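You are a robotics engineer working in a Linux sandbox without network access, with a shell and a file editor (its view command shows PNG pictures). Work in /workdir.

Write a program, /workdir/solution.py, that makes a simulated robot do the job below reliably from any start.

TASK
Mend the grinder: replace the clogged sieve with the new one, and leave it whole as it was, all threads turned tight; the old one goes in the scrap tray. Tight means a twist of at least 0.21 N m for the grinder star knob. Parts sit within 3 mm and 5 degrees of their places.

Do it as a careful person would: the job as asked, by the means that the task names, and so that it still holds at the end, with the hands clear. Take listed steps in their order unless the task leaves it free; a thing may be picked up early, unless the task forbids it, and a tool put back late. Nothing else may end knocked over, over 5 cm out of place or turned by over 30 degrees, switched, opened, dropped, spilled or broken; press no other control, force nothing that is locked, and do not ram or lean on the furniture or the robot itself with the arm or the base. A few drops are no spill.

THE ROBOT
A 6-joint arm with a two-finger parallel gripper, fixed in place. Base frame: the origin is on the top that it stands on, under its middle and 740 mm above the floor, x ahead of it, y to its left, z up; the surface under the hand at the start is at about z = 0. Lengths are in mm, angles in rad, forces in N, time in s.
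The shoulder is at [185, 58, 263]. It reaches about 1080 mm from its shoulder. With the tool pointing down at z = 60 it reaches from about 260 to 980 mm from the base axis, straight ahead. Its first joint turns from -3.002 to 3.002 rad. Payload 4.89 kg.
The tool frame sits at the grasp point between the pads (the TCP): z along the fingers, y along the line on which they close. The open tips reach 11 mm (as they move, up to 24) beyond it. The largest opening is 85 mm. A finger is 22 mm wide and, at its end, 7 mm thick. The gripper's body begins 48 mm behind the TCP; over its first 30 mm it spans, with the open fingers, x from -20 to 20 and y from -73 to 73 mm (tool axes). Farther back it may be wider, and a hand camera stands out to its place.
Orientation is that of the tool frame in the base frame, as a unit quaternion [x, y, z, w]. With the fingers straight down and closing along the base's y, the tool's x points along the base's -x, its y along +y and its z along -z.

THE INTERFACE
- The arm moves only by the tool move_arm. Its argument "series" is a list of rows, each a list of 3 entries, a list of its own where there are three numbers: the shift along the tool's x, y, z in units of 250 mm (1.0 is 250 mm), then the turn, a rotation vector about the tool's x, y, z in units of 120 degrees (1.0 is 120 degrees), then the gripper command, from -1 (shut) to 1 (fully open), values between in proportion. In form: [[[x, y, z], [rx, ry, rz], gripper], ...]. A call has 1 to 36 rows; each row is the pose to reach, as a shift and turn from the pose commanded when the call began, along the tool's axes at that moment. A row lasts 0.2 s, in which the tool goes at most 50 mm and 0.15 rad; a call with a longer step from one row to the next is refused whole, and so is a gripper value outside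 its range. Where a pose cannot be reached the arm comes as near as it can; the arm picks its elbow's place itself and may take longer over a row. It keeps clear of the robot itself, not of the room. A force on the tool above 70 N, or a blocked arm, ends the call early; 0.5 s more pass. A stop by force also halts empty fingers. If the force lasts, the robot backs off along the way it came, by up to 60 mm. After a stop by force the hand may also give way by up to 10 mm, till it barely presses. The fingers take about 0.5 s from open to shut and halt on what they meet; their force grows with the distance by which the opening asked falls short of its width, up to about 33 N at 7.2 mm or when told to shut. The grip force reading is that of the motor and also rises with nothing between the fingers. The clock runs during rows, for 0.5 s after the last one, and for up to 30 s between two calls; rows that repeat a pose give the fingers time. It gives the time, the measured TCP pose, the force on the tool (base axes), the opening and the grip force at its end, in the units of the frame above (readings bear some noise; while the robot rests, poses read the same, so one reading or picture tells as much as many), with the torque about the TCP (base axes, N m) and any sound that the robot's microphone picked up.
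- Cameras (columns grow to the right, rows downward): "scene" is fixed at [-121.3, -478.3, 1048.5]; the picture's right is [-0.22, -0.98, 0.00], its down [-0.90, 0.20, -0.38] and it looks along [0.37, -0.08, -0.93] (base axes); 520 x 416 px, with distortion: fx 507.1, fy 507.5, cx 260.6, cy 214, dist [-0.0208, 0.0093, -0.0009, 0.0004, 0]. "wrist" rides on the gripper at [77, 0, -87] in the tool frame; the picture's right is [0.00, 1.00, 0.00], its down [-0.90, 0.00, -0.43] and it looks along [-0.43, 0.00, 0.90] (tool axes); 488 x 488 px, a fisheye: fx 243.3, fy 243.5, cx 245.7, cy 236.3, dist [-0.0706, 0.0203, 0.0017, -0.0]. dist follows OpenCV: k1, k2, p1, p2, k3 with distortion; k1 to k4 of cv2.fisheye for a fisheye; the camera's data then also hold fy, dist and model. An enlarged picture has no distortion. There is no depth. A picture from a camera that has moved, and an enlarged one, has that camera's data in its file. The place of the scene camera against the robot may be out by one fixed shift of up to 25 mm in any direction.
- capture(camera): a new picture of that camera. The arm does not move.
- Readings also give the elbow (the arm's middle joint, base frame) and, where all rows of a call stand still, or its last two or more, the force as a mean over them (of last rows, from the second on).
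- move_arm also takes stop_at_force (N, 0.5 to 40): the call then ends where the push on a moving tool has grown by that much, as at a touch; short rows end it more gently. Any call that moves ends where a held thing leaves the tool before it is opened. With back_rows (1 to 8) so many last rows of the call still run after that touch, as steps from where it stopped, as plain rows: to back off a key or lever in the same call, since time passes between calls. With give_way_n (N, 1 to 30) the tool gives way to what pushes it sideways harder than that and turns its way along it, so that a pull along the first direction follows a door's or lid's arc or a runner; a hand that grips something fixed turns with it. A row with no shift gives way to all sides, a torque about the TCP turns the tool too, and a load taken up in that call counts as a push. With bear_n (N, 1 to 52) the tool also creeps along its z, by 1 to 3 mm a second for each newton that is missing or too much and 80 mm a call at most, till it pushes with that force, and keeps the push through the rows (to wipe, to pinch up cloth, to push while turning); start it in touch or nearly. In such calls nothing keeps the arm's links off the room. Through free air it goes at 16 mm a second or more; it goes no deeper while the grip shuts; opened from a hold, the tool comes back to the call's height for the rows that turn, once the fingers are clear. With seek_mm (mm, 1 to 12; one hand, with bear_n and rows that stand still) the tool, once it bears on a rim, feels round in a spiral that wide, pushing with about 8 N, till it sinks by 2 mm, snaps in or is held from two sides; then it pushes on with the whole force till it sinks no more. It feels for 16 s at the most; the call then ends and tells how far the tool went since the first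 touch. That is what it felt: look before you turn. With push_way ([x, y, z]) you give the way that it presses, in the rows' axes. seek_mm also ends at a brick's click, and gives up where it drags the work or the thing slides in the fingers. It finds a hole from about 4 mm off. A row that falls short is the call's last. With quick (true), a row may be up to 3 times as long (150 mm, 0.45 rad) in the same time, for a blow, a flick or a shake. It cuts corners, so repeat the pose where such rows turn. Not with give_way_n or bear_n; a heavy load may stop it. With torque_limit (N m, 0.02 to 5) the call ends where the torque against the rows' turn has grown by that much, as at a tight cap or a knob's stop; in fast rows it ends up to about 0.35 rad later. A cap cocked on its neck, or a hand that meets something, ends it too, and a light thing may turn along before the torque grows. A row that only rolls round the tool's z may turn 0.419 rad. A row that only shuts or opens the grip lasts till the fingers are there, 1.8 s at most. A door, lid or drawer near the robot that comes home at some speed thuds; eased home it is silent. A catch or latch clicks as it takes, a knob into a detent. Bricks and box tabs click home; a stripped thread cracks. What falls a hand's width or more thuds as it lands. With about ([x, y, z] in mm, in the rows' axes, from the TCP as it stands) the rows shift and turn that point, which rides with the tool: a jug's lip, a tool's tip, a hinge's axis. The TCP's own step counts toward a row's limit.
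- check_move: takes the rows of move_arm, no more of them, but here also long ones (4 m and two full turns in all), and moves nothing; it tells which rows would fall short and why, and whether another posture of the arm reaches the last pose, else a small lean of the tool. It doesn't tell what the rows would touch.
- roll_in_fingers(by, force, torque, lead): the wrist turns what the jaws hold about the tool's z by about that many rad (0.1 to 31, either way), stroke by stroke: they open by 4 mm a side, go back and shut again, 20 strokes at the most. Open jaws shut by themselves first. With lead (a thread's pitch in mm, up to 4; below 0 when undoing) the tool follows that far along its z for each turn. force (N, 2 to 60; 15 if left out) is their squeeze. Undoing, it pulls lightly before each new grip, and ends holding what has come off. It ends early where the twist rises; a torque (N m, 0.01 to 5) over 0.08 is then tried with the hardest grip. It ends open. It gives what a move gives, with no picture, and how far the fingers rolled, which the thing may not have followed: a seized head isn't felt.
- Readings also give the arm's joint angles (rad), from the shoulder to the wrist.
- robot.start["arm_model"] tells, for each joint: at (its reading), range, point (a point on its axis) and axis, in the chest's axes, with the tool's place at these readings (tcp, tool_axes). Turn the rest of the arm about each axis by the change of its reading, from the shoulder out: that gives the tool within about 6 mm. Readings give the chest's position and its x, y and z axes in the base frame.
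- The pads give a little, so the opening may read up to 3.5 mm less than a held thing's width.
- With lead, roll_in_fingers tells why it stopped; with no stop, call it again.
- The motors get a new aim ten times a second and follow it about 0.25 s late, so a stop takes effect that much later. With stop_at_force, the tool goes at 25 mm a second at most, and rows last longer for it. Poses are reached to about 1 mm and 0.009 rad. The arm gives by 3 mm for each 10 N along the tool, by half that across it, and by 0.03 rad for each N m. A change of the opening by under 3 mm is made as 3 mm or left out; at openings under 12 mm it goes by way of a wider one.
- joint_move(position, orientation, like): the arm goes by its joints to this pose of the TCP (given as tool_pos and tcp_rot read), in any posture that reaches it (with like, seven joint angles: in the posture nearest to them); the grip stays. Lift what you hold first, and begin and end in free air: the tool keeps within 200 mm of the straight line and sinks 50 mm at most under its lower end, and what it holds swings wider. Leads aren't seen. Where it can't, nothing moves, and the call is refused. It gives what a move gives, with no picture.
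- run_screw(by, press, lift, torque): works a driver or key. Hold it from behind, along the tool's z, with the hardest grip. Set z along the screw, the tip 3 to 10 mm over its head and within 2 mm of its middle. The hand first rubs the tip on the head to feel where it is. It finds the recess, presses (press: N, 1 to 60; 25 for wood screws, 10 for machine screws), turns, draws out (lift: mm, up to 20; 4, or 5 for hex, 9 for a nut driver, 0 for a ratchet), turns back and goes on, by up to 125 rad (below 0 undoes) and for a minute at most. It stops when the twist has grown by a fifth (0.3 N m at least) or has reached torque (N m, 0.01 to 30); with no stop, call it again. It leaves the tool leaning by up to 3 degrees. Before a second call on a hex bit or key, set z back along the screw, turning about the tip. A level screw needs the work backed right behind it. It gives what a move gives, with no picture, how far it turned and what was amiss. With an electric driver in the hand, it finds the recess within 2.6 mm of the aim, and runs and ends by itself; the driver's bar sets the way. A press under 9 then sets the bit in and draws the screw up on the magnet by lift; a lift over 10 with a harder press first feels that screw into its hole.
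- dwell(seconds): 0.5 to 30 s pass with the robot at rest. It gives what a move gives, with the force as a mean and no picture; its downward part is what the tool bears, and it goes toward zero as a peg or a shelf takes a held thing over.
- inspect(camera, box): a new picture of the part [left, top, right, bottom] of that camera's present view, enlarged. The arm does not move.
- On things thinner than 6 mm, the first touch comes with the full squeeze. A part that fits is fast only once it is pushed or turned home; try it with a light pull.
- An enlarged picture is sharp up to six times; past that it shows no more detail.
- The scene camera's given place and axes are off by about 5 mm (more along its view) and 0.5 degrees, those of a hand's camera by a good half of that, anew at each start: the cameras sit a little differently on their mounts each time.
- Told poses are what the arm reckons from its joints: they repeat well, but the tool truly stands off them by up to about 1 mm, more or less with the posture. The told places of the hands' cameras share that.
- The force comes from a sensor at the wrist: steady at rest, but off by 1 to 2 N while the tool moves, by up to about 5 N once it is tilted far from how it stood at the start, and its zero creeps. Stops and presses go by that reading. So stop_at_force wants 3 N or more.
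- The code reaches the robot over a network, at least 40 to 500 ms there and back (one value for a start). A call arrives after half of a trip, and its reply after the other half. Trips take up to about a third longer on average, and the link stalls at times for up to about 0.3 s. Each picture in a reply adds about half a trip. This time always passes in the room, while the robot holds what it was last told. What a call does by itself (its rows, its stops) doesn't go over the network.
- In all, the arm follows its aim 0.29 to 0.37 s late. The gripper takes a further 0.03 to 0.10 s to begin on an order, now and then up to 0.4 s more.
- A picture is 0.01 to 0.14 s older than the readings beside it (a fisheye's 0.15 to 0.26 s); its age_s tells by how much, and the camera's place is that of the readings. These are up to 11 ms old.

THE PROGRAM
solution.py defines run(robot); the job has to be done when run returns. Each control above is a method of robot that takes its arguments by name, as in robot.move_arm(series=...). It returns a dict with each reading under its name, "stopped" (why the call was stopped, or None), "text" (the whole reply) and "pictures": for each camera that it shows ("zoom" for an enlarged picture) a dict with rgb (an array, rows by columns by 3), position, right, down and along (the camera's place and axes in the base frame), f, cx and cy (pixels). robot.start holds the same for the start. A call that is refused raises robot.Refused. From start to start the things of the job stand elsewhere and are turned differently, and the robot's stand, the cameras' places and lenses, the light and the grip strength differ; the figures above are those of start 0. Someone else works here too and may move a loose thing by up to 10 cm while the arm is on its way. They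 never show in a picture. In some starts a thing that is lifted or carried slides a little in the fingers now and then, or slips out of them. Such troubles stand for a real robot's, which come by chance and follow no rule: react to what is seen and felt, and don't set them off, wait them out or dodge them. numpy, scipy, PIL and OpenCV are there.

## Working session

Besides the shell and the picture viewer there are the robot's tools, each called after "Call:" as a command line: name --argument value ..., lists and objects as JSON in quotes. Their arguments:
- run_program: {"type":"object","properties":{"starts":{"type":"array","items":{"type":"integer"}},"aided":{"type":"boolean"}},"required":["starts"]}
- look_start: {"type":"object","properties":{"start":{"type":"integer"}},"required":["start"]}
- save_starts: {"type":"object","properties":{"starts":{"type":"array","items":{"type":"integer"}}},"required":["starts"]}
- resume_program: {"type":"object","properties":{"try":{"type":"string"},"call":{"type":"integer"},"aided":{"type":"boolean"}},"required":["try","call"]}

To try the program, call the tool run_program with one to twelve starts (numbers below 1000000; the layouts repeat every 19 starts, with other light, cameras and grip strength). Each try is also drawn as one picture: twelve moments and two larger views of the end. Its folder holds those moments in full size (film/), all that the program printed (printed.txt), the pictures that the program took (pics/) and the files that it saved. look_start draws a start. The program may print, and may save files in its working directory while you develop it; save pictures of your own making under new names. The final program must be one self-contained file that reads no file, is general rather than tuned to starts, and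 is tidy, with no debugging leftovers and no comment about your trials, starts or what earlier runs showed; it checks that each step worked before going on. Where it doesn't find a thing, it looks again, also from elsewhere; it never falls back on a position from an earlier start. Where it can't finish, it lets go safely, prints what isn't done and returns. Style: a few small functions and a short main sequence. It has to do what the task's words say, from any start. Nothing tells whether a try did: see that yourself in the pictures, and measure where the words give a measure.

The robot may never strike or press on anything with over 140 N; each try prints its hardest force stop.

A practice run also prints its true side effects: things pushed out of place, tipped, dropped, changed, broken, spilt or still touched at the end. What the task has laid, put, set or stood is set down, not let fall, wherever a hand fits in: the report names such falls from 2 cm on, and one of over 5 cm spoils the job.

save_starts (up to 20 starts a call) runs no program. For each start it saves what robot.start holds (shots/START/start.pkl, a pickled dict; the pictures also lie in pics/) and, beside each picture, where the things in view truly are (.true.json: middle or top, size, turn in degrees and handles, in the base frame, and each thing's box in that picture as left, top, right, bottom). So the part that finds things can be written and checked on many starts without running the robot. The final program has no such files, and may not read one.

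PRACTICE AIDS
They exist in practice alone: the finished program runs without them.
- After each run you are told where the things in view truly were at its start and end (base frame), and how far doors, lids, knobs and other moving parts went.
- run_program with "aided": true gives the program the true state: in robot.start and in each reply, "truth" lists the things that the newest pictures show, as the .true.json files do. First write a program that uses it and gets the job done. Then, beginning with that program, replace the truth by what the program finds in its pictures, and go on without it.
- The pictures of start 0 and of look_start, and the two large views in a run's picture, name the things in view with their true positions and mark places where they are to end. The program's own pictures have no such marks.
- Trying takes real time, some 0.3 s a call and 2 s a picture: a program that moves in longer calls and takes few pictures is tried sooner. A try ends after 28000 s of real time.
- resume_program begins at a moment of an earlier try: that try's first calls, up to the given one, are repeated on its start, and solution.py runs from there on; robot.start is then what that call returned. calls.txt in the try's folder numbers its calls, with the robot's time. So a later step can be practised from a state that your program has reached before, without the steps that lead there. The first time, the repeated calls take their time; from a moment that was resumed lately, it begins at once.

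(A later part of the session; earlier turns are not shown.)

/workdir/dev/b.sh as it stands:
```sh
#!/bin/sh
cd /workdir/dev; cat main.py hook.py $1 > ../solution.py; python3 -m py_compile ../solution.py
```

```bash
cd /workdir; sed -n 460,900p dev/main.py
```

```text
class Arm:
    """Moves by absolute poses: pose is the one measured, aim the last commanded, plumb the last pointing down."""

    def __init__(self, robot):
        self.robot, start = robot, robot.start
        self.read(start)
        self.aim, self.plumb, self.opening = self.pose, self.pose, 85
        model = start["arm_model"]
        self.pivot = np.add(start["chest position"], model["point"][0])
        self.offset = np.subtract(model["tcp"], model["point"][0]) @ model["axis"][1]
        self.lens, self.lens_pose = View(start["pictures"]["wrist"]), self.pose
        self.mount = np.zeros(6)

    def read(self, reply):
        self.pose = frame(reply["tool_pos"], Rotation.from_quat(reply["tcp_rot"]).as_matrix())
        self.lift, self.twist = reply["ft_force"][2], reply["torque"][2]
        self.width = reply["gripper_width"]

    def take_bearings(self):
        """Takes the measured pose for the aim, but keeps the aim's turn if that is as good as reached."""
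        reached = np.linalg.norm((self.pose - self.aim)[:3, :3]) < 0.025
        self.aim = frame(self.pose[:3, 3], (self.aim if reached else self.pose)[:3, :3])

    def azimuth(self, place):
        x, y, _ = place - self.pivot
        return np.arctan2(y, x) - np.arcsin(min(1, self.offset / np.hypot(x, y)))

    def wrist(self, place, yaw):
        """The last joint's angle with the tool pointing down; 0 turns the camera to the base."""
        return wrap(self.azimuth(place) + np.pi - yaw)

    def overhangs(self, points, place):
        """Whether the wrist, which lies inward of the tool, is over any of these points that tops the grinder."""
        plan = upright(place, self.azimuth(place)) @ frame([-80, -70, 0])
        return (points[within(points, plan, (80, 130)), 2] > PLATE_Z + COVER.height + 5).any()

    def within_limit(self, place, yaw):
        wrist = self.wrist(place, yaw)
        return yaw + wrist - np.clip(wrist, -WRIST_LIMIT, WRIST_LIMIT)

    def above(self, place, z, wrist=0.0):
        return downward([*place[:2], z], self.azimuth(place) + np.pi - wrist)

    def line(self, start, goal, step=45, arc=0.14):
        """The poses of a straight move, turning the way that the wrist can."""
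        a, b = start[:3, 3], goal[:3, 3]
        swing = wrap(self.azimuth(b) - self.azimuth(a))
        swing += self.wrist(a, heading(start)) - self.wrist(b, heading(goal))
        if abs(wrap(swing)) < 0.05 and np.linalg.norm(b - a) < 10:
            swing = wrap(swing)
        rest = Rotation.from_matrix((turn(UP * swing) @ start[:3, :3]).T @ goal[:3, :3]).as_rotvec()
        n = 1 + int(max(np.linalg.norm(b - a) / step, (abs(swing) + np.linalg.norm(rest)) / arc))
        return [frame(a + (b - a) * f, turn(UP * swing * f) @ start[:3, :3] @ turn(rest * f))
                for f in np.arange(1, n + 1) / n]

    def rows(self, way):
        """The rows for (pose, opening) pairs, with turns that run on past half a turn."""
        rows, last = [], np.array([0, 0, 0, 1])
        for pose, opening in way:
            step = np.linalg.inv(self.aim) @ pose
            quaternion = Rotation.from_matrix(step[:3, :3]).as_quat()
            last = quaternion * np.sign(quaternion @ last)
            twist = 2 * last[:3] / np.sinc(np.arccos(np.clip(last[3], -1, 1)) / np.pi)
            rows.append([list(step[:3, 3] / 250), list(twist / np.radians(120)), opening / 42.5 - 1])
        return rows

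    def follow(self, way, **options):
        """Runs through (pose, opening) pairs; True if a touch or twist asked for ended it."""
        for i in range(0, len(way), 36):
            start, part = self.aim, way[i:i + 36]
            if start[2, 2] < -0.999:
                self.plumb = downward(start[:3, 3], heading(start))
            reply = self.robot.move_arm(series=self.rows(part), **options)
            self.read(reply)
            self.aim, self.opening = part[-1]
            stopped = reply["stopped"] or ""
            askew = np.linalg.norm((self.pose - self.aim)[:3, :3]) > 0.15
            if "on the row's line" in stopped:
                run = self.aim[:3, 3] - start[:3, 3]
                rest = (self.pose - self.aim)[:3, 3] @ run / (run @ run + 1e-9)
                self.aim = self.pose if askew else frame(rest * run) @ self.aim
            elif stopped or askew or np.linalg.norm((self.pose - self.aim)[:3, 3]) > 12:
                self.aim = self.pose
                if "torque grew" not in stopped:
                    raise Mishap(stopped or "a pose is out of reach")
            if stopped:
                return True
        return False

    def go(self, *goals, **options):
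        way = [pose for a, b in zip([self.aim, *goals], goals) for pose in self.line(a, b)]
        return self.follow([(pose, self.opening) for pose in way + way[-1:]], **options)

    def feel(self, height, force):
        """Goes straight up or down, slowly; True if it met that force on the way."""
        return self.go(raised(self.aim, height), stop_at_force=force)

    def seek(self):
        """Bears down lightly and feels round in a small spiral for a hole."""
        self.read(self.robot.move_arm(series=self.rows([(self.aim, self.opening)] * 2), bear_n=8, seek_mm=4))
        self.take_bearings()

    def jaws(self, opening):
        self.follow([(self.aim, opening)] * 2)

    def loosen(self):
        self.jaws(min(self.width + 8, 85))

    def hop(self, goal, z, **options):
        """Goes to the goal, crossing no lower than the height z; True if a touch ended it."""
        self.go(at_least(self.aim, z))
        self.take_bearings()
        return self.go(at_least(goal, z), **options) or self.go(goal, **options)

    def rise(self, height):
        """Goes up slowly and brings the tool back to pointing down, here or where it last did so."""
        up = raised(self.aim, height)
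        here = downward(up[:3, 3], heading(up))
        self.go(*([here] if self.reaches(here) else [up, at_height(self.plumb, up[2, 3])]), stop_at_force=20)

    def settle(self, goal, below=0.0):
        """Corrects the aim till the point that far below the TCP measures on its goal."""
        for _ in range(5):
            miss = (goal - self.pose)[:3] @ [0, 0, below, 1]
            swing = wrap(heading(goal) - heading(self.pose))
            if np.linalg.norm(miss[:2]) < 0.45 and abs(miss[2]) < 1 and abs(swing) < 0.005:
                return
            self.go(nudged(self.aim, np.r_[miss, UP * swing] * 0.8))

    def reaches(self, *goals):
        way = [pose for a, b in zip([self.aim, *goals], goals) for pose in self.line(a, b, 200, 1.0)]
        reply = self.robot.check_move(series=self.rows((pose, self.opening) for pose in way[:36]))
        return "fall short" not in reply["text"]

    def transit(self, goal):
        """Goes to a pose high above the bench, by the joints where a straight line is barred."""
        z = max(goal[2, 3], self.aim[2, 3])
        if not self.reaches(*self.line(at_height(self.aim, z), at_height(goal, z), 60, 0.3)):
            self.go(at_height(self.aim, z))
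            place, quaternion = goal[:3, 3], Rotation.from_matrix(goal[:3, :3]).as_quat()
            like = [self.azimuth(place), *self.robot.start["joint angles"][1:-1], self.wrist(place, heading(goal))]
            self.read(self.robot.joint_move(position=[*place[:2], z + 70], orientation=list(quaternion), like=like))
            self.aim = self.pose
        self.hop(goal, z)

    def look(self):
        return View(self.robot.capture(camera="wrist")["pictures"]["wrist"], self.mount)

    def zoom(self, point, radius):
        """An enlarged picture of the ball of this radius about the point."""
        self.lens.remount(self.mount)
        point = (self.lens_pose @ np.linalg.inv(self.pose) @ [*point, 1])[:3]
        half = max(41, radius * self.lens.camera["f"] / np.linalg.norm(point - self.lens.eye))
        size = np.array(self.lens.tone.shape[1::-1])
        middle = np.clip(self.lens.pixel(point), 20, size - 20)
        box = [*np.maximum(middle - half, 0), *np.minimum(middle + half, size)]
        reply = self.robot.inspect(camera="wrist", box=[int(b) for b in box])
        return View(reply["pictures"]["zoom"], self.mount)


# ---------------------------------------------------------------- the bench

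def hand(opening):
    """Boxes round fingers, links, knuckles and camera: middle x, half x, half y, depth below the TCP."""
    return np.array([[0, 11, opening / 2 + 10, 24], [0, 20, opening / 2 + 32, -10],
                     [0, 20, 73, -45], [30, 78, 45, -68]])


def gaps(points, tool, opening):
    """For each box of the hand and each point: the level gap, and the TCP height that clears it."""
    x, y, z = ((points - tool[:3, 3] * [1, 1, 0]) @ turn(UP * heading(tool))).T
    middle, half_x, half_y, depth = hand(opening).T[..., None]
    return np.maximum(np.abs(x - middle) - half_x, np.abs(y) - half_y), z + depth


def room(points, tool, opening):
    """How far the hand stands from the nearest of these points, up to 20 mm."""
    gap, height = gaps(points, tool, opening)
    return gap[height > tool[2, 3]].min(initial=20)


def headroom(points, tool, opening, radius=0, hang=0):
    """The least TCP height at which the hand, and a thing hanging in it, clear these points."""
    gap, height = gaps(points, tool, opening)
    beneath = np.linalg.norm(points[:, :2] - tool[:2, 3], axis=1) < radius + 6
    return max(height[gap < 6].max(initial=0), points[beneath, 2].max(initial=0) + hang)


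class Bench:
    """What stands where: the grinder, its parts, the tray and whatever else is not bare bench."""

    def __init__(self):
        self.knobs = [Part(f"star knob {i + 1}", KNOB, frame(stud + UP * (EAR_Z + THREAD)))
                      for i, stud in enumerate(STUDS)]
        self.cover = Part("cover", COVER, frame(UP * PLATE_Z))
        self.throat = Part("feed throat", THROAT, frame(UP * THROAT_Z))
        self.old = Part("clogged sieve", SIEVE, frame(UP * PLATE_Z))
        self.new = Part("new sieve", SIEVE, frame(UP * PLATE_Z))
        self.parts = [*self.knobs, self.cover, self.throat, self.old, self.new]
        self.grinder = self.axis = self.berth = self.tray = self.places = self.bare = self.views = None
        self.once_bare = False

    def set_grinder(self, grinder, yaw):
        self.grinder, self.axis, self.berth = grinder, grinder[:3, 3], grinder @ frame(BERTH)
        self.places = grid(self.axis, 500, 5)
        for part in self.parts:
            part.pose = part.home = grinder @ part.home
            part.yaw = yaw
        for knob, angle in zip(self.knobs, STUD_ANGLES):
            knob.pose, knob.yaw = raised(knob.home, -THREAD), heading(grinder) + angle

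    def bare_in(self, views):
        return np.any([bare_bench(view, self.places, self.axis) for view in views], 0)

    def chart(self, views):
        self.views, self.bare = views, self.bare_in(views)
        self.once_bare = self.once_bare | self.bare
        trays = [tray for view in views if (tray := spot_tray(view, self.axis)) is not None]
        if trays and (self.tray is None or apart(self.tray, trays[0]) > 15):
            self.tray = trays[0]

    def shun(self, pose):
        """Takes this place for cluttered till the next survey."""
        self.bare = self.bare & (np.linalg.norm(self.places - pose[:3, 3], axis=2) > 20)

    def known(self, skip=None):
        things = [(BASE, self.grinder), (TRAY, self.tray)]
        things += [(part.shape.edges, part.pose) for part in self.parts if part is not skip]
        return np.concatenate([placed(edges, pose)[:, 0] for edges, pose in things if pose is not None])

    def relief(self):
        """The heights of unknown things: tall if large and far out, but for strayed parts and the floor in front."""
        strange = ~self.bare & (cKDTree(self.known()[:, :2]).query(self.places[..., :2])[0] > 35)
        _, patch, stats, _ = cv2.connectedComponentsWithStats(np.uint8(strange))
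        size = 7 * np.sqrt(stats[patch, cv2.CC_STAT_AREA])
        x, y, _ = np.moveaxis((self.places - self.axis) @ self.grinder[:3, :3], 2, 0)
        front, behind = np.where(size > 380, 20, 110), 2.5 * np.maximum(np.hypot(x, y) - 110, 1)
        height = np.minimum(size, np.where(y < -BOX_HALF[1], front, behind))
        return strange * np.where(self.once_bare, np.minimum(height, 140), height)

    def obstacles(self, skip=None):
        """Points on the tops of all things but this part."""
        height = self.relief()
        return np.concatenate([self.known(skip), (self.places + UP * height[..., None])[height > 0]])

    def free_places(self, part, near):
        """Places with room for the part, off the sieves' ways and the cover's berth, the nearest first."""
        ends = [pose[:3, 3] for pose in (self.tray, self.new.pose) if pose is not None]
        taken = np.concatenate([self.obstacles(part), *np.linspace(self.axis, ends, 30)])
        if part.shape is KNOB:
            taken = np.concatenate([taken, placed(rim(COVER.radius, 0), self.berth)[:, 0]])
        places = self.places[::2, ::2].reshape(-1, 3)
        places = places[cKDTree(taken[:, :2]).query(places[:, :2])[0] > part.shape.radius + 28]
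        return places[np.argsort(np.linalg.norm(places - near[:3, 3], axis=1))]

    def footings(self, places):
        """Where a thing may rest over these places of the bench."""
        on_box = within(places, self.grinder, BOX_HALF)
        return np.concatenate([places[~on_box] + UP * TRAY_Z / 2, *[places[on_box] + UP * z for z in LEDGES]])

    def hiding_places(self, part, views):
        """Where these pictures may show a lost part: on the bench, in the tray or on the grinder."""
        places = grid(self.axis, 450, 3).reshape(-1, 3)
        to_open, to_clutter = (cKDTree(self.places[mask]).query(places)[0]
                               for mask in (self.relief() < 250, ~self.bare_in(views)))
        on_box = within(places, self.grinder, BOX_HALF)
        found = [places[~on_box & (to_open < part.shape.radius / 2 + 20) & (to_clutter < 25)],
                 self.footings(places[on_box])]
        if self.tray is not None:
            found.append(places[within(places, self.tray, (50, 40))] + UP * TRAY_Z)
        found = np.concatenate(found)
        return found[self.vacant(part, found + UP * part.shape.height / 2)]

    def vacant(self, part, middles):
        """Whether the part could have its middle here: on top of its home, over a knob or where no other part is."""
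        others = cKDTree([other.middle for other in self.parts
                          if other is not part and (other.shape is not KNOB or part.shape is KNOB)])
        x, y, z = (middles - part.home[:3, 3]).T
        spacing = max(23, 0.6 * part.shape.radius)
        homely = (np.hypot(x, y) < spacing) & (z > part.shape.height / 2 - 4)
        return homely | (others.query(middles)[0] > spacing)

    def admits(self, part, pose):
        """Whether the part could lie so, sunk neither into the grinder nor into another part."""
        points = placed(part.shape.body, pose)[:, 0]
        out = np.linalg.norm((points - self.axis)[:, :2], axis=1)
        ground = np.select([out < 13, out < 78, within(points, self.grinder, np.subtract(BOX_HALF, 6))],
                           [ROTOR_Z, PLATE_Z, BOX_Z])
        return (points[:, 2] > ground - 7).all() and self.vacant(part, pose[:3] @ [0, 0, part.shape.height / 2, 1])

    def is_home(self, part):
        pose, home = part.pose, part.home
        if part.shape is COVER and abs(wrap(3 * (heading(pose) - heading(home)))) > 3 * 0.15:
            return False
        return apart(pose, home) < 3 and pose[2, 3] < home[2, 3] + 3 and part.shape.stands(pose)

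    def is_scrapped(self, part):
        return within(part.middle, self.tray, (42, 32)) and part.middle[2] < TRAY_Z + part.shape.radius + 2


# ---------------------------------------------------------------- the job

class Job:
    def __init__(self, robot):
        self.robot, self.arm, self.bench = robot, Arm(robot), Bench()
        self.held = self.hold = None    # the part in the fingers and its pose in the tool frame

    # Finding things

    def sight_grinder(self):
        """Looks outward from near the base for the grinder, first the way that the scene camera shows it."""
        arm = self.arm
        places = grid(0, 950, 5)
        places = places[np.abs(np.linalg.norm(places, axis=2) - 625) < 325]
        score, lead = spot_grinder(View(self.robot.capture(camera="scene")["pictures"]["scene"]), places)[0]
        ways = [bearing(arm.pose[:3, 3]) + 0.3 * k for k in (0, 1, 2, -1, -2, -3, -4, -5, 3, 4, 5, 6)]
        for way in [bearing(lead[:3, 3])] * int(score > 0.5) + ways:
            with suppress(Mishap, self.robot.Refused):
                arm.transit(downward(420 * unit(way) + UP * (SURVEY_Z + 50), way + np.pi))
                near = places[np.linalg.norm(places - 600 * unit(way), axis=1) < 300]
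                score, pose = spot_grinder(arm.look(), near)[0]
                if score > 0.36:
                    arm.transit(arm.above(pose[:3, 3], SURVEY_Z))
                    score, pose = spot_grinder(arm.look(), grid(pose[:3, 3], 120, 4))[0]
                    if score > 0.36:
                        return pose
        raise Failure("the grinder was not found")

    def measure(self):
        """Looks at the grinder from the side of each knob, which also calibrates the hand camera."""
        arm, rough, views = self.arm, self.sight_grinder(), []
        axis, angles = rough[:3, 3], STUD_ANGLES + heading(rough)
        for angle in sorted(angles, key=lambda a: arm.wrist(axis, a)):
            knob = axis + 70 * unit(angle)
            yaw = np.mean(self.swing(knob, angle))
            arm.hop(downward(axis + UP * TRAVEL_Z, arm.within_limit(axis, yaw)), TRAVEL_Z)
            views.append(arm.zoom(axis + UP * 110, 105))
            arm.hop(downward(knob + UP * 160, yaw), TRAVEL_Z)
            views.append(arm.zoom(knob + UP * 110, 45))
        score, grinder, mount = calibrate(views, rough)
        if score < 0.35:
            raise Mishap("the grinder could not be measured")
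        arm.mount = mount
        self.bench.set_grinder(grinder, min(angles, key=lambda a: abs(arm.wrist(axis, a))))

    def survey(self):
        """Looks round from above the grinder and charts the bench."""
        arm, views = self.arm, {}
        arm.go(at_least(arm.aim, TRAVEL_Z))
        arm.jaws(85)
        for wrist in np.copysign(2.1, arm.wrist(arm.aim[:3, 3], heading(arm.aim))) * np.array([1, 0, -1]):
            arm.hop(arm.above(self.bench.axis, SURVEY_Z, wrist), TRAVEL_Z)
            views[wrist] = arm.look()
        self.bench.chart([views[wrist] for wrist in sorted(views)])

    def hover(self, goal):
        """Goes to this pose, or above what stands there, and slowly by tall things; False if barred."""
        arm, obstacles = self.arm, self.bench.obstacles()
        way = arm.line(arm.aim, goal, 10)
        clear = [headroom(obstacles, pose, arm.opening) + 15 for pose in way]
        goal = at_least(goal, clear[-1] if clear[-1] < SURVEY_Z else TRAVEL_Z)
        z = min(max(*clear, TRAVEL_Z if len(way) > 6 else 0), SURVEY_Z)
        if room(obstacles, goal, arm.opening) < -25 or not arm.reaches(at_least(arm.aim, z), at_least(goal, z), goal):
            return False
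        return not arm.hop(goal, z, **({"stop_at_force": 8} if z == SURVEY_Z else {}))

    def look_round(self, place, z, look):
        """Pictures from all sides that the hand gets to, above a place or on the grinder's side of it."""
        inward = unit(bearing(self.bench.axis - place))
        return [look() for wrist in (2.1, 0, -2.1)
                if any(self.hover(self.arm.above(place + back * inward, z + back / 2, wrist)) for back in (0, 60, 120))]

    def examine(self, part, guess=None):
        """Looks closely where the part should stand; True if it is there, with its pose renewed."""
        shape, guess = part.shape, part.pose if guess is None else guess
        place = guess[:3, 3]
        above = downward(place + UP * (shape.grip + 60), self.grip_yaw(part, guess))
        if not (shape.stands(guess) and self.hover(above)):
            return False
        view = self.arm.zoom(place + UP * shape.height * 0.6, shape.radius + 28)
        turns = shape.turns(guess, 12 if shape is KNOB else 24)
        _, pose = search([view], shape.edges[::2], grid(place, 12, 0.8), turns)[0]
        score, pose = refine([view], shape.edges, pose, np.array([2, 2, 1, 0, 0, 0.1 * bool(shape.fold)]))
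        needed = shape.match if apart(pose, part.home) < 5 else max(shape.match, 0.48)
        if score < needed or not self.bench.admits(part, pose):
            return False
        part.pose, part.before = pose, None
        return True

    def scrutinize(self, part, middle):
        """Looks at a place from all sides; gives the (score, pose) of the part there, any way up."""
        bench, shape = self.bench, part.shape
        views = self.look_round(middle, middle[2] + shape.height + 90,
                                lambda: self.arm.zoom(middle, 1.4 * shape.radius + 25))
        if len(views) < 2:
            return 0, None
        score, pose = spot_lying(views, shape, middle, bench.footings, lambda pose: bench.admits(part, pose))
        if score < 0.6 * shape.match:
            return 0, None
        if shape is SIEVE and pose[:3, 2] @ (UP - 0.3 * unit(self.arm.azimuth(middle))) < 0:
            pose = pose @ downward(UP * shape.height, 0)
        if shape.stands(pose):
            pose = upright(pose[:3, 3], heading(part.pose))
            if score > shape.likeness + CERTAIN:
                part.pose = pose
            return float(self.examine(part, pose)), part.pose
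        return score - 0.15 * (len(views) < 3), pose

    def identify(self, part, middles):
        """Scrutinizes these places till one clearly holds the part; True if the best will do."""
        score, pose = part.shape.likeness, None
        for middle in middles:
            if score < part.shape.likeness + CERTAIN:
                score, pose = best([(score, pose), self.scrutinize(part, middle)])[0]
        if pose is not None:
            part.pose = pose
        return pose is not None

    def lookouts(self, last):
        """Sets of views in which to search: from above the grinder, the last place and the bench around."""
        yield self.bench.views
        for place in (last, *(self.bench.axis + 250 * unit(np.arange(6) * np.pi / 3))):
            yield self.look_round(place, TRAVEL_Z, self.arm.look)

    def hunt(self, part):
        """Searches for a part that is not where it was last seen."""
        bench, shape = self.bench, part.shape
        self.survey()
        half = UP * shape.height / 2
        if part.before:
            places = bench.hiding_places(part, bench.views)
            leads = spot_changes(part.before, bench.views, places + half, shape.radius, 5)
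            leads.sort(key=lambda middle: np.linalg.norm((middle - part.middle)[:2]))
            if self.identify(part, [*leads, part.middle]):
                return
        turns = shape.turns(upright(0, heading(part.pose)), 4 if shape is KNOB else 12)
        for views in filter(None, self.lookouts(part.pose[:3, 3])):
            places = bench.hiding_places(part, views)
            leads = [pose for score, pose in search(views, shape.edges[::3], places, turns, 3) if score > 0.25]
            if not part.before and any(self.examine(part, pose) and self.examine(part) for pose in leads):
                return
```

```bash
cd /workdir; sed -n 900,1340p dev/main.py
```

```text
                return
            if self.identify(part, [pose[:3, 3] + half for pose in leads]):
                return
        raise Failure(f"the {part.name} was not found")

    def locate(self, part):
        if part.before or not self.examine(part):
            self.hunt(part)

    # Choosing grips and places

    def swing(self, place, outward):
        """The least and greatest yaw of a stroke on the knob at this place."""
        wrist = self.arm.wrist(place, outward)
        return outward + max(-STROKE, wrist - WRIST_LIMIT), outward + min(STROKE, wrist + WRIST_LIMIT)

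    def grip_yaw(self, part, pose):
        """The yaw, near the one that suits the part, that leaves the hand room at this pose."""
        arm, place = self.arm, pose[:3, 3] + UP * part.shape.grip
        if apart(pose, part.home) < 5:
            return np.mean(self.swing(place, part.yaw))
        near = self.bench.obstacles(part)
        near = near[np.linalg.norm(near[:, :2] - place[:2], axis=1) < 150]
        yaws = [arm.within_limit(place, part.yaw + a) for a in np.radians(np.arange(-180, 180, 5))]
        usual = arm.wrist(part.home[:3, 3], self.grip_yaw(part, part.home))
        return max(yaws, key=lambda yaw: room(near, downward(place, yaw), part.shape.width + GAP)
                   - 2 * abs(wrap(yaw - part.yaw)) - abs(arm.wrist(place, yaw) - usual))

    def free_place(self, part):
        """A pose on bare bench, well within reach and near the part's home or berth."""
        near = self.bench.berth if part.shape is COVER else part.home
        free, obstacles = self.bench.free_places(part, near), self.bench.obstacles(part)
        for margin, farthest in ((110, 330), (70, 330), (35, np.inf)):
            places = free[np.linalg.norm(free - self.bench.axis, axis=1) < farthest]
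            while len(places):
                pose = frame(places[0], part.pose[:3, :3])
                tool = downward(places[0] + UP * part.shape.grip, self.grip_yaw(part, pose))
                around = [frame(margin * unit(a)) @ tool for a in np.arange(8) * np.pi / 4]
                if room(obstacles, tool, part.shape.width + GAP) > 12 and self.arm.reaches(
                        at_height(tool, TRAVEL_Z), *around):
                    return pose
                places = places[np.linalg.norm(places - places[0], axis=1) > 25]
        raise Failure(f"there is no room to put the {part.name} down")

    # Handling parts

    def grasp(self, part, z):
        """Goes down round the part, which has just been examined, with open jaws."""
        arm = self.arm
        on_stud = part.shape is KNOB and self.bench.is_home(part)
        arm.jaws(part.shape.width + (7 if on_stud else GAP))
        grip = downward([*part.pose[:2, 3], z], heading(arm.aim))
        if not arm.go(raised(grip, 45), stop_at_force=8):
            arm.settle(raised(grip, 45))
            if not arm.feel(-45, 6):
                return arm.settle(grip)
        raise Mishap(f"the fingers met something above the {part.name}")

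    def holds(self, part):
        return abs(self.arm.width - part.shape.width) < 4

    def grip(self, part):
        self.arm.jaws(0)
        self.held, self.hold, part.before = part, np.linalg.inv(self.arm.pose) @ part.pose, self.bench.views

    def lift(self, part, height):
        if self.arm.feel(height, 20):
            self.arm.feel(-10, 15)
            self.arm.loosen()
            self.held = part.before = None
            raise Mishap(f"the {part.name} is stuck")

    def pick(self, part):
        """Takes the part, which has just been examined, and draws it off its place."""
        self.grasp(part, part.pose[2, 3] + part.shape.grip)
        self.grip(part)
        if not self.holds(part):
            raise Mishap(f"the {part.name} is not in the fingers")
        self.lift(part, (apart(part.pose, part.home) < 8) * part.shape.socket + 8)

    def measure_hold(self, part):
        """Looks at how the part sits in the fingers, in which it may have slid."""
        shape, pose = part.shape, self.arm.pose @ self.hold
        view = self.arm.zoom(pose[:3, 3] + UP * shape.height * 0.6, shape.radius + 15)
        places = np.array([grid(pose[:3, 3] + UP * z, 1.6, 0.8) for z in np.arange(-16, 3, 0.8)])
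        turns = shape.turns(pose, 12) if shape is KNOB else [pose[:3, :3]]
        slack = np.array([1, 1, 2, 0.01, 0.01, 0.05 * bool(shape.fold)])
        _, pose = search([view], shape.edges[::2], places, turns)[0]
        score, pose = refine([view], shape.edges, pose, slack)
        if shape is COVER:
            score, pose = refine([view], shape.edges, spot_ears(view, pose), slack)
        if score < shape.match * 0.55 or not self.holds(part):
            raise Mishap(f"the {part.name} is askew in the fingers")
        self.hold = np.linalg.inv(self.arm.pose) @ pose

    def tool_for(self, target, yaw=None):
        """The tool pose that brings the held part to the target; with a yaw, the part may turn."""
        grip = np.linalg.inv(self.hold)
        return (target if yaw is None else upright(target[:3, 3], yaw - heading(grip))) @ grip

    def carry(self, part, goal, hang=0):
        """Carries the held part to the tool's goal, keeping just above what lies beneath it."""
        arm, obstacles = self.arm, self.bench.obstacles(part)
        way = [arm.aim] + arm.line(arm.aim, at_height(goal, arm.aim[2, 3]), 16)
        need = np.array([max(headroom(obstacles, pose, part.shape.width, part.shape.radius, max(hang, self.hold[2, 3])),
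                             WRIST_Z * arm.overhangs(obstacles, pose[:3, 3])) for pose in way]) + CLEARANCE
        roomy = arm.reaches(at_height(arm.aim, SURVEY_Z), at_height(goal, SURVEY_Z))
        need = np.minimum(need, SURVEY_Z if roomy else TRAVEL_Z + CLEARANCE)
        need[-1] = max(need[-1], goal[2, 3])
        need = np.minimum(np.maximum.accumulate(need), np.maximum.accumulate(need[::-1])[::-1])
        poses, level = [], arm.aim[2, 3]
        for a, b, z in zip(way, way[1:], np.maximum(need[:-1], need[1:])):
            poses += [at_height(a, z)] * 2 * int(abs(z - level) > 3) + [at_height(b, z)]
            level = z
        arm.go(*poses)

    def release(self, part, gap=GAP):
        self.arm.jaws(part.shape.width + gap)
        self.held = part.before = None
        self.arm.feel(30, 10)

    def set_down(self, part, target, yaw):
        """Carries the held part to the target and lowers it till it touches."""
        arm, goal = self.arm, self.tool_for(target, yaw)
        self.carry(part, goal)
        touched = arm.go(at_height(arm.aim, goal[2, 3] - 6), stop_at_force=4) or arm.feel(15 - arm.pose[2, 3], 4)
        if not touched or arm.pose[2, 3] > goal[2, 3] + 18:
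            self.bench.shun(target)
            raise Mishap(f"the {part.name} finds no footing")
        part.pose = upright(target[:3, 3], heading(arm.pose @ self.hold))
        self.release(part)

    def insert(self, part):
        """Lowers the held part into its place, and feels round for that if it stands proud."""
        arm, shape = self.arm, part.shape
        yaw = self.grip_yaw(part, part.home) if shape in (KNOB, SIEVE) else None
        self.carry(part, self.tool_for(part.home, yaw))
        self.measure_hold(part)
        goal = self.tool_for(part.home, yaw)
        over = at_least(raised(goal, shape.socket + 6), arm.aim[2, 3])
        arm.go(over)
        arm.settle(over, self.hold[2, 3])
        if not arm.feel(goal[2, 3] + shape.socket + 4 - over[2, 3], 6):
            arm.settle(raised(goal, shape.socket + 4), self.hold[2, 3])
            arm.feel(-shape.socket - 11, 8)
        if arm.pose[2, 3] - goal[2, 3] > 2.5:
            arm.seek()
            arm.feel(-shape.socket, 6)
        if arm.pose[2, 3] - goal[2, 3] > 2.5:
            raise Mishap(f"the {part.name} does not go into its place")
        part.pose = part.home
        self.release(part, 7 if shape is KNOB else GAP)

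    def has_swing_room(self, place, yaw, obstacles):
        """Whether the hand, with its camera toward yaw, may lean both ways above this place."""
        arm = self.arm
        along, across, z = ((obstacles - place * [1, 1, 0]) @ turn(UP * yaw)).T
        barred = (np.abs(across) < 70) & (np.abs(along) < 150) & (z > np.abs(along) / 2 - 35)
        barred |= (np.hypot(along + 210, across) < 150) & (z > 80)
        tool = downward([*place[:2], 30], yaw)
        return abs(arm.wrist(place, yaw)) < 1.5 and not barred.any() and arm.reaches(
            raised(tool, 200), tilted(tool, -0.55), raised(tilted(tool, 1.05), 60),
            tilted(tool, 1.05) @ frame([0, 0, -90]), tilted(tool, 1.05), tool @ frame([-80, 0, -200]))

    def righting_place(self, part):
        """A (place, yaw) near the part at which the hand has the room to stand it up."""
        places, obstacles = self.bench.free_places(part, part.pose), self.bench.obstacles(part)
        while len(places):
            for wrist in (0.5, -0.5, 0.95, -0.95, 1.4, -1.4):
                yaw = heading(self.arm.above(places[0], 0, wrist))
                if self.has_swing_room(places[0], yaw, obstacles):
                    return places[0], yaw
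            places = places[np.linalg.norm(places - places[0], axis=1) > 30]
        raise Failure(f"there is no room to stand the {part.name} up")

    def toppled_grip(self, part):
        """The (tool pose, width) that takes a toppled part, square to its axis if there is room."""
        arm, shape, obstacles = self.arm, part.shape, self.bench.obstacles(part)
        tilt, top = lean(part.pose), bearing(part.pose[:3, 2])
        waist, width = part.point(shape.waist[0]), shape.waist[1]
        if tilt < 0.6:
            tool = downward(part.point(shape.grip), self.grip_yaw(part, upright(part.pose[:3, 3])))
            return frame(tool[:3, 3], leaning(top, tilt) @ tool[:3, :3]), shape.width
        floor, depth = placed(shape.body, part.pose)[:, 0, 2].min(), 6 if shape is COVER else 16
        tools = [downward(waist + UP * depth, arm.within_limit(waist, top + a)) for a in np.arange(48) * np.pi / 24]
        for tool in tools if tilt > 2.9 else tools[:1]:
            if self.has_swing_room(waist, heading(tool), obstacles):
                return at_least(tilted(tool, -0.52, depth), floor + 27), width
        if shape is COVER:
            return tilted(tools[0], -0.26, depth), width
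        tool = max(tools, key=lambda tool: min(room(obstacles, tool, width + GAP), 4)
                   + 4 * np.cos(heading(tool) - top) ** 8)
        return at_least(tool, floor + 25), width

    def tip(self, part):
        """Takes a toppled part to where there is room and puts it down turned toward upright."""
        arm = self.arm
        grip, width = self.toppled_grip(part)
        place, yaw = self.righting_place(part)
        start = grip @ frame([0, 0, -60])
        if not self.hover(downward(start[:3, 3], heading(start))):
            raise Mishap(f"the {part.name} is out of reach")
        arm.jaws(width + GAP)
        if not arm.go(start, stop_at_force=8):
            arm.settle(start, 16)
            arm.go(arm.aim @ frame([0, 0, 60]), stop_at_force=6)
        if np.linalg.norm((arm.pose - grip)[:3, 3]) > 5:
            raise Mishap(f"the fingers met something above the {part.name}")
        self.grip(part)
        if arm.width < 8:
            raise Mishap(f"the {part.name} is not in the fingers")
        self.lift(part, 30)
        arm.rise(0)
        top = (arm.aim @ self.hold)[:3, 2] @ turn(UP * heading(arm.aim))
        angle = min(np.arctan2(top[0], top[2]), 1.05) if top[2] > -0.8 else 1.05
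        if angle < -0.6:
            yaw, angle = yaw + np.pi, 0
        goal = tilted(downward(place, yaw), angle, 16)
        goal = raised(goal, max(8 - placed(part.shape.edges, goal @ self.hold)[:, 0, 2].min(), 30))
        self.carry(part, downward(goal[:3, 3] + UP * 20, yaw), part.shape.radius + 25)
        arm.go(raised(goal, 20))
        arm.feel(-60, 4)
        self.let_go()
        arm.go(arm.aim @ frame([0, 0, -50]))
        arm.rise(60)

    def stand_up(self, part):
        """Makes sure that the part, which has just been located, stands upright."""
        for _ in range(TRIES):
            if part.shape.stands(part.pose):
                return
            self.tip(part)
            self.locate(part)
        raise Mishap(f"the {part.name} does not stand up")

    def let_go(self):
        """Opens the fingers and notes about where their part has come down."""
        part, self.held = self.held, None
        if part is not None:
            pose = self.arm.pose @ self.hold
            x, y, _ = pose[:3] @ [0, 0, part.shape.height / 2, 1]
            part.pose = upright(self.bench.footings(np.array([[x, y, 0]])).mean(0), heading(pose))
        self.arm.loosen()

    def recover(self):
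        """Frees the hand after a mishap, setting down what it still holds: on bare bench, or else where it is."""
        arm, part = self.arm, self.held
        if part is not None and self.holds(part) and self.hold[2, 2] < -0.95:
            with suppress(Mishap):
                arm.feel(part.shape.socket, 20)
                spot = self.free_place(part)
                return self.set_down(part, spot, self.grip_yaw(part, spot))
        if self.held is not None and arm.width > 8:
            arm.feel(-arm.pose[2, 3], 4)
        self.let_go()
        arm.rise(np.clip(TRAVEL_Z - arm.pose[2, 3], 0, 50))
        arm.jaws(85)

    def repeat(self, step, *parts):
        """Does a step, recovering from mishaps in between."""
        trouble = None
        for _ in range(TRIES):
            try:
                if trouble:
                    print(f"Trying again: {trouble}")
                    self.recover()
                return step(*parts)
            except (Mishap, self.robot.Refused) as mishap:
                trouble = mishap
        raise Failure(str(trouble))

    # Threads

    def strokes(self, start, end, count, rows, **options):
        """Turns the knob by strokes from yaw start to yaw end; ends gripping it."""
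        arm = self.arm
        place, gap = arm.aim[:3, 3], KNOB.width + 7
        way, yaw = [], start + wrap(heading(arm.aim) - start)
        for _ in range(count):
            way += [(downward(place, y), gap) for y in np.linspace(yaw, start, 3)]
            way += [(downward(place, y), 0) for y in [*np.linspace(start, end, rows + 1), end]]
            yaw = end
        return arm.follow(way, **options)

    def unscrew(self, knob):
        """Undoes the knob, which has just been examined, till a light pull lifts it."""
        arm = self.arm
        knob.home = frame([*knob.pose[:2, 3], EAR_Z + THREAD], knob.home[:3, :3])
        low, high = self.swing(knob.home[:3, 3], knob.yaw)
        self.grasp(knob, STROKE_Z)
        for batch in range(1, 26):
            self.strokes(low, high, 5, 2)
            if not self.holds(knob):
                raise Mishap(f"the {knob.name} is not in the fingers")
            if batch * 5 * (high - low) > 9 * np.pi:
                rest = arm.lift
                arm.go(raised(arm.aim, 3))
                free = rest - arm.lift < 2.5
                arm.go(raised(arm.aim, -3))
                if free:
                    knob.pose = knob.home
                    return self.release(knob, 7)
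        raise Mishap(f"the {knob.name} does not come loose")

    def wring(self, start, end):
        """Turns the knob on in small steps while the twist grows; True if it stood a steady twist of TIGHT."""
        arm, place = self.arm, self.arm.aim[:3, 3]
        arm.jaws(KNOB.width + 7)
        arm.go(downward(place, start))
        zero, peak = arm.twist, 0
        arm.jaws(0)
        for yaw in np.linspace(start, end, 17)[1:]:
            arm.go(downward(place, yaw))
            twist = arm.twist - zero
            peak = max(peak, twist)
            if twist > FIRM or peak > max(twist, TIGHT):
                break
        return peak > TIGHT

    def tighten(self, knob):
        """Runs the knob, which has just been examined, down its thread and turns it tight."""
        low, high = self.swing(knob.home[:3, 3], knob.yaw)
        self.grasp(knob, STROKE_Z)
        for _ in range(25):
            if self.strokes(high, low, 4, 4, torque_limit=0.3) and self.wring(high, low):
                knob.pose = raised(knob.home, -THREAD)
                return self.release(knob, 7)
        raise Mishap(f"the {knob.name} does not tighten")

    # The steps

    def take_off(self, part):
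        self.locate(part)
        if self.bench.is_home(part) and part.shape is KNOB:
            self.unscrew(part)
        self.stand_up(part)
        if part.pose[2, 3] > BOX_Z / 2:
            self.survey()
            spot = self.free_place(part)
            self.locate(part)
            self.pick(part)
            self.set_down(part, spot, self.grip_yaw(part, spot))
            self.locate(part)

    def aim_at_tray(self, part):
        """Looks at the tray from above; the jaws are to open along its long side."""
        arm, bench = self.arm, self.bench
        self.survey()
        if bench.tray is None:
            raise Mishap("the scrap tray was not found")
        place = bench.tray[:3, 3]
        part.yaw = min(heading(bench.tray) + np.array([-0.5, 0.5]) * np.pi, key=lambda a: abs(arm.wrist(place, a)))
        arm.hop(downward(place + UP * TRAVEL_Z, part.yaw), TRAVEL_Z)
        tray = spot_tray(arm.look(), place)
        if tray is not None:
            bench.tray = tray

    def scrap(self, part):
        bench = self.bench
        self.aim_at_tray(part)
        self.locate(part)
        if not bench.is_scrapped(part):
            self.stand_up(part)
            self.pick(part)
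            self.set_down(part, raised(bench.tray, TRAY_Z), part.yaw)
            self.aim_at_tray(part)
            if not (self.examine(part) and bench.is_scrapped(part)):
                raise Mishap(f"the {part.name} is not in the tray")

    def fit(self, part):
        bench = self.bench
        if part is bench.throat:
            part.home = frame([*bench.new.pose[:2, 3], THROAT_Z], part.home[:3, :3])
        self.survey()
        self.locate(part)
        if not bench.is_home(part):
            self.stand_up(part)
            self.pick(part)
            self.insert(part)
            self.confirm(part)

    def fasten(self, knob):
        self.fit(knob)
        self.tighten(knob)
        self.confirm(knob)

    def confirm(self, part):
        if not (self.examine(part) and self.bench.is_home(part)):
            raise Mishap(f"the {part.name} is not in its place")

    def withdraw(self):
        """Lets go of anything still held, on a footing, and takes the hand clear."""
        arm = self.arm
        with suppress(Mishap, self.robot.Refused):
            if self.held is not None and arm.width > 8:
                arm.feel(-arm.pose[2, 3], 4)
        with suppress(Mishap, self.robot.Refused):
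            self.let_go()
            arm.rise(max(TRAVEL_Z - arm.pose[2, 3], 0))
            if self.bench.axis is not None:
                arm.hop(arm.above(self.bench.axis, SURVEY_Z), SURVEY_Z)


def run(robot):
    job = Job(robot)
    bench = job.bench
    steps = [*[(job.take_off, part) for part in (*bench.knobs, bench.cover, bench.throat)],
             (job.scrap, bench.old),
             *[(job.fit, part) for part in (bench.new, bench.throat, bench.cover)],
             *[(job.fasten, knob) for knob in bench.knobs]]
    try:
        job.repeat(job.measure)
        job.repeat(job.hunt, bench.new)
        while steps:
            job.repeat(*steps[0])
            steps.pop(0)
        print("The grinder is mended.")
    except Failure as failure:
        print(f"Stopped because {failure}. Not done:",
              "; ".join(f"{step.__name__.replace('_', ' ')} the {part.name}" for step, part in steps))
    job.withdraw()
```

```bash
cd /workdir; cat dev/hook.py; cat dev/x_nodwell.py; cat dev/x_r215.py; ls runs | tail -30; ls runs/064_start229; cat runs/064_start229/printed.txt; wc -l runs/064_start229/calls.txt
```

```text
# ================= dev hook =================
import pickle as _pk, time as _tm, functools as _ft, traceback as _tb
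_L=open('log.txt','w'); _S={'d':0,'n':0,'t':0,'truth':None,'calls':0}
def _f(x):
    if isinstance(x,Part): return x.name+'@'+_f(x.pose)
    if x is None: return '-'
    if isinstance(x,np.ndarray):
        if x.shape==(4,4): return '<%.1f %.1f %.1f y%.1f l%.1f>'%(*x[:3,3],np.degrees(heading(x)),np.degrees(min(lean(x),np.pi-lean(x)) if abs(x[2,2])>0.9 else lean(x)))
        return str(np.round(x,3).tolist()) if x.size<13 else '..'
    if isinstance(x,(float,np.floating)): return '%.2f'%x
    if isinstance(x,View): return 'v%d'%getattr(x,'n',0)
    if isinstance(x,(list,tuple)): return '['+' '.join(_f(y) for y in x[:6])+']'
    if isinstance(x,(Job,Arm,Shape)): return ''
    return getattr(x,'__name__',None) or str(x)
def _w(s): _L.write('%7.1f %s%s\n'%(_S['t'],' '*_S['d'],s)); _L.flush()
def _wrap(fn,pre=True,skip=0):
    @_ft.wraps(fn)
    def g(*a,**k):
        if pre: _w('> '+fn.__name__+' '+' '.join(_f(x) for x in a))
        _S['d']+=1
        try: r=fn(*a,**k)
        except (Mishap,Failure) as e:
            _S['d']-=1; _w('! %s %s: %s'%(fn.__name__,type(e).__name__,e))
            if not hasattr(e,'told'): e.told=1; print(int(_S['t']),'#%d'%_S['calls'],fn.__name__,str(e)[:60])
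            raise
        _S['d']-=1
        if r is not None or not pre: _w('= '+fn.__name__+' '+('' if pre else ' '.join(_f(x) for x in a[:1]))+' -> '+_f(r))
        return r
    return g
for _n,_v in list(vars(Job).items()):
    if callable(_v) and _n[0]!='_' and _n not in('swing','grip_yaw','aim_at_tray','tool_for','holds','repeat','strokes','hover','look_round','lookouts','has_swing_room','identify','lift') and not isinstance(_v,staticmethod): setattr(Job,_n,_wrap(_v))
_q={'q':0}
def _quiet(fn):
    def g(*a,**k):
        _q['q']+=1; t=_tm.process_time()
        try: r=fn(*a,**k)
        finally: _q['q']-=1
        if not _q['q']: _w('= %s %s -> %s (%.0fs)'%(fn.__name__,_f(a[0]),_f(r),_tm.process_time()-t))
        return r
    return g
for _n in ('refine','calibrate','search','spot_lying','spot_changes','spot_grinder'): globals()[_n]=_quiet(globals()[_n])
_hv=Job.hover
def _hover(s,g):
    r=_hv(s,g)
    if not r: _w('hover refused '+_f(g))
    return r
Job.hover=_hover
_rp=Job.repeat
def _repeat(s,step,*pp):
    b,a=s.bench,s.arm; _S['step']=_S.get('step',-1)+1
    if _S['step']<_S.get('skip',0): return
    if b.views and 'skip' not in _S:
        s.robot.dwell(seconds=0.5)
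        _pk.dump(dict(step=_S['step'],b={k:getattr(b,k) for k in('grinder','axis','tray','places','bare','once_bare')},views=[v.camera for v in b.views],parts=[(p.home,p.pose,p.yaw) for p in b.parts],
          a={k:getattr(a,k) for k in('aim','plumb','opening','pivot','offset','lens_pose','mount')},lens=a.lens.camera),open('state%d.pkl'%_S['calls'],'wb'))
        _w('STATE %d step %d %s %s'%(_S['calls'],_S['step'],step.__name__,pp and pp[0].name))
    return _rp(s,step,*pp)
Job.repeat=_repeat
def _restore(path):
    d=_pk.load(open(path,'rb')); _S['skip']=d['step']
    def init(s,robot):
        s.robot=robot; s.held=s.hold=None; a=s.arm=Arm.__new__(Arm); a.robot=robot; a.read(robot.dwell(seconds=0.5)); vars(a).update(d['a']); a.lens=View(d['lens'])
        b=s.bench=Bench(); vars(b).update(d['b']); b.views=[View(c,a.mount) for c in d['views']]
        for p,x in zip(b.parts,d["parts"]): p.home,p.pose,p.yaw=x
    Job.__init__=init
for _n in ('settle',):
    def _mk(fn):
        def g(s,goal,*a):
            c=_S['calls']; fn(s,goal,*a); _w('settle %d miss %s'%(_S['calls']-c,_f(np.round((goal-s.pose)[:3]@[0,0,a[0] if a else 0,1],1))))
        return g
    setattr(Arm,_n,_mk(getattr(Arm,_n)))
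_fo0=Arm.follow
def _fo1(s,way,**o):
    a=s.aim
    try: return _fo0(s,way,**o)
    except Mishap as m:
        if 'out of reach' in str(m): _w('#%d short: %s -> %s at %s | %s'%(_S['calls'],_f(a),_f(way[-1][0]),_f(s.pose),_S['text'].replace('\n',' ')[:520]))
        raise
Arm.follow=_fo1
_wr0=Job.wring
def _wr1(s,*a):
    T=[]; g=s.arm.go
    def go(*p,**k): r=g(*p,**k); T.append(int(100*s.arm.twist)); return r
    s.arm.go=go
    try: return _wr0(s,*a)
    finally: del s.arm.go; _w('twists %s'%T)
Job.wring=_wr1
_vi=View.__init__
def _init(s,picture,mount=np.zeros(6)):
    _vi(s,picture,mount)
    if _q['q']: return
    _S['n']+=1; s.n=_S['n']
    _pk.dump({'pictures':{'p':picture},'mount':mount,'truth':_S['truth'],'tool':_S.get('tool')},open('v%03d.pkl'%s.n,'wb'))
    if _S['truth'] and _S.get('tool') is not None:
        p=np.array(_S['tool'][0]); T=[t for t in _S['truth'] if 'centre' in t and t['name']!='leaflet']
        T.sort(key=lambda t:np.hypot(*(t['centre']-p)[:2])+0.3*abs(t['centre'][2]-p[2]))
        _w('view %d truth %s'%(s.n,[(t['name'][-7:],t['centre'],t['yaw'],t['tilt']) for t in T[:2]]))
View.__init__=_init
class _Spy:
    def __init__(s,r): s._r=r; s.start=r.start; s.Refused=r.Refused
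    def __getattr__(s,n):
        def call(**k):
            r=getattr(s._r,n)(**k); _S['calls']+=1; _S['t']=r.get('clock',_S['t']); _S['truth']=r.get('truth'); _S['text']=r.get('text')
            if n=='check_move' and 'fall short' in r['text']: _w('#%d check %d rows: %s'%(_S['calls'],len(k['series']),r['text'][:_S.get('ck',160)].replace('\n',' ')))
            if 'tool_pos' in r:
                _S['tool']=(r['tool_pos'],r['tcp_rot']); o={a:b for a,b in k.items() if a!='series'}
                snd=[l for l in r['text'].split('\n') if 'sound' in l or 'heard' in l]
                if o or r['stopped'] or snd or n!='move_arm' or _S.get('w')!=round(r['gripper_width']/5):
                    _w('#%d %s %s p%s F%s T%.2f w%.1f %s %s'%(_S['calls'],n[:4],o or '',r['tool_pos'],r['ft_force'],r['torque'][2],r['gripper_width'],(r['stopped'] or '')[:60],snd or ''))
                _S['w']=round(r['gripper_width']/5)
            return r
        return call
_run=run
def run(robot):
    t0=_tm.time()
    try: _run(_Spy(robot))
    except Exception: _w(_tb.format_exc()); print(_tb.format_exc()[-400:])
    print('end',_S['t'],'calls',_S['calls'],'real',int(_tm.time()-t0))

def _repeat2(s,step,*pp):
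    b,a=s.bench,s.arm; _S['step']=_S.get('step',-1)+1
    if b.views:
        _pk.dump(dict(step=_S['step'],b={k:getattr(b,k) for k in('grinder','axis','berth','tray','places','bare','once_bare')},views=[v.camera for v in b.views],parts=[(p.home,p.pose,p.yaw) for p in b.parts],
          a={k:getattr(a,k) for k in('aim','plumb','opening','pivot','offset','lens_pose','mount')},lens=a.lens.camera),open('state%d.pkl'%_S['calls'],'wb'))
        _w('STATE %d step %d %s %s'%(_S['calls'],_S['step'],step.__name__,pp and pp[0].name))
    return _rp(s,step,*pp)
Job.repeat=_repeat2

_restore('/workdir/runs/061_start215/state%s.pkl' % [l.split()[2] for l in open('/workdir/runs/061_start215/log.txt') if 'STATE' in l and 'fit cover' in l][0])
_i0=Job.__init__
def _i1(s,robot):
    _i0(s,robot); s.arm.aim=s.arm.plumb=downward(s.arm.pose[:3,3],heading(s.arm.pose)); s.arm.opening=85
    for k,p in zip(s.bench.knobs,[(400,-263),(679,-222),(578,-482)]): k.pose=upright([*p,0])
Job.__init__=_i1
057_start210
057_start211
057_start212
057_start213
057_start214
057_start215
057_start216
057_start217
057_start218
057_start219
058_start215
059_start215
060_start215
061_start215
062_start215
063_start201
064_start220
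064_start221
064_start222
064_start223
064_start224
064_start225
064_start226
064_start227
064_start228
064_start229
064_start230
064_start231
065_start222
066_start222
calls.txt
film
film.png
pics
printed.txt
solution.py
Trying again: stopped in row 15: the held thing left the tool; the commanded pose is now the measured one
Stopped because the new sieve was not found. Not done: fit the new sieve; fit the feed throat; fit the cover; fasten the star knob 1; fasten the star knob 2; fasten the star knob 3
1055 runs/064_start229/calls.txt
```

```bash
cd /workdir; sh dev/b.sh x_nodwell.py; grep -n "held thing\|left the tool" runs/064_start229/calls.txt | head; sed -n 1,5p runs/064_start229/calls.txt | cut -c1-200
```

```text
1 0.1 s capture
2 2.3 s check_move
3 3.5 s move_arm
4 6.2 s move_arm
5 7.3 s move_arm
```

Call:
run_program --starts '[222,229]'

```text
start 222: the program ran to its end; ended at 1970 s after 869 calls; force stops 0; side effects: none; picture: runs/067_start222/film.png
truly, at the start (base frame, mm): new sieve middle [438.0, -609.0, 17.0], turned -25.0 degrees; feed throat middle [203.0, -560.0, 124.0], turned -90.0 degrees; grinder cover middle [218.0, -560.0, 128.0], turned -90.0 degrees; grinder star knob middle [273.0, -560.0, 101.0], turned -90.0 degrees; grinder star knob middle [168.0, -499.0, 101.0], turned -90.0 degrees; grinder star knob middle [168.0, -621.0, 101.0], turned -90.0 degrees; scrap tray top [198.0, -820.0, 4.0], turned -90.0 degrees; leaflet middle [341.0, -244.0, 133.0], turned -102.0 degrees
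truly, at the end (base frame, mm): feed throat middle [203.0, -561.0, 124.0], turned -91.0 degrees; grinder cover middle [219.0, -560.0, 128.0], turned -90.0 degrees; grinder star knob middle [273.0, -560.0, 100.0], turned -23.0 degrees; grinder star knob middle [168.0, -499.0, 100.0], turned -34.0 degrees; grinder star knob middle [168.0, -621.0, 100.0], turned 30.0 degrees; clogged sieve middle [198.0, -820.0, 21.0], turned -91.0 degrees; scrap tray top [198.0, -820.0, 4.0], turned -90.0 degrees; scrap tray middle [198.0, -820.0, 14.0], turned -90.0 degrees; leaflet middle [341.0, -244.0, 133.0], turned -102.0 degrees
The grinder is mended.
end 1969.6 calls 869 real 775

start 229: the program ran to its end; ended at 2015 s after 917 calls; force stops 0; side effects: none; picture: runs/067_start229/film.png
truly, at the start (base frame, mm): new sieve middle [475.0, -111.0, 17.0], turned -14.0 degrees; feed throat middle [610.0, -252.0, 124.0], turned -45.0 degrees; grinder cover middle [621.0, -242.0, 128.0], turned -45.0 degrees; grinder star knob middle [660.0, -203.0, 101.0], turned -45.0 degrees; grinder star knob middle [543.0, -234.0, 101.0], turned -45.0 degrees; grinder star knob middle [628.0, -320.0, 101.0], turned -45.0 degrees; scrap tray top [791.0, -440.0, 4.0], turned -45.0 degrees
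truly, at the end (base frame, mm): feed throat middle [610.0, -253.0, 124.0], turned -49.0 degrees; grinder cover middle [621.0, -241.0, 128.0], turned -45.0 degrees; grinder star knob middle [660.0, -203.0, 100.0], turned 45.0 degrees; grinder star knob middle [543.0, -234.0, 100.0], turned -50.0 degrees; grinder star knob middle [628.0, -320.0, 100.0], turned 160.0 degrees; clogged sieve middle [791.0, -441.0, 21.0], turned -45.0 degrees; scrap tray top [791.0, -440.0, 4.0], turned -45.0 degrees; scrap tray middle [791.0, -440.0, 14.0], turned -45.0 degrees; leaflet middle [618.0, 113.0, 133.0], turned -42.0 degrees
804 #327 pick stopped in row 2: the held thing left the tool; the commande
Trying again: stopped in row 2: the held thing left the tool; the commanded pose is now the measured one
The grinder is mended.
end 2015.2 calls 917 real 845
```

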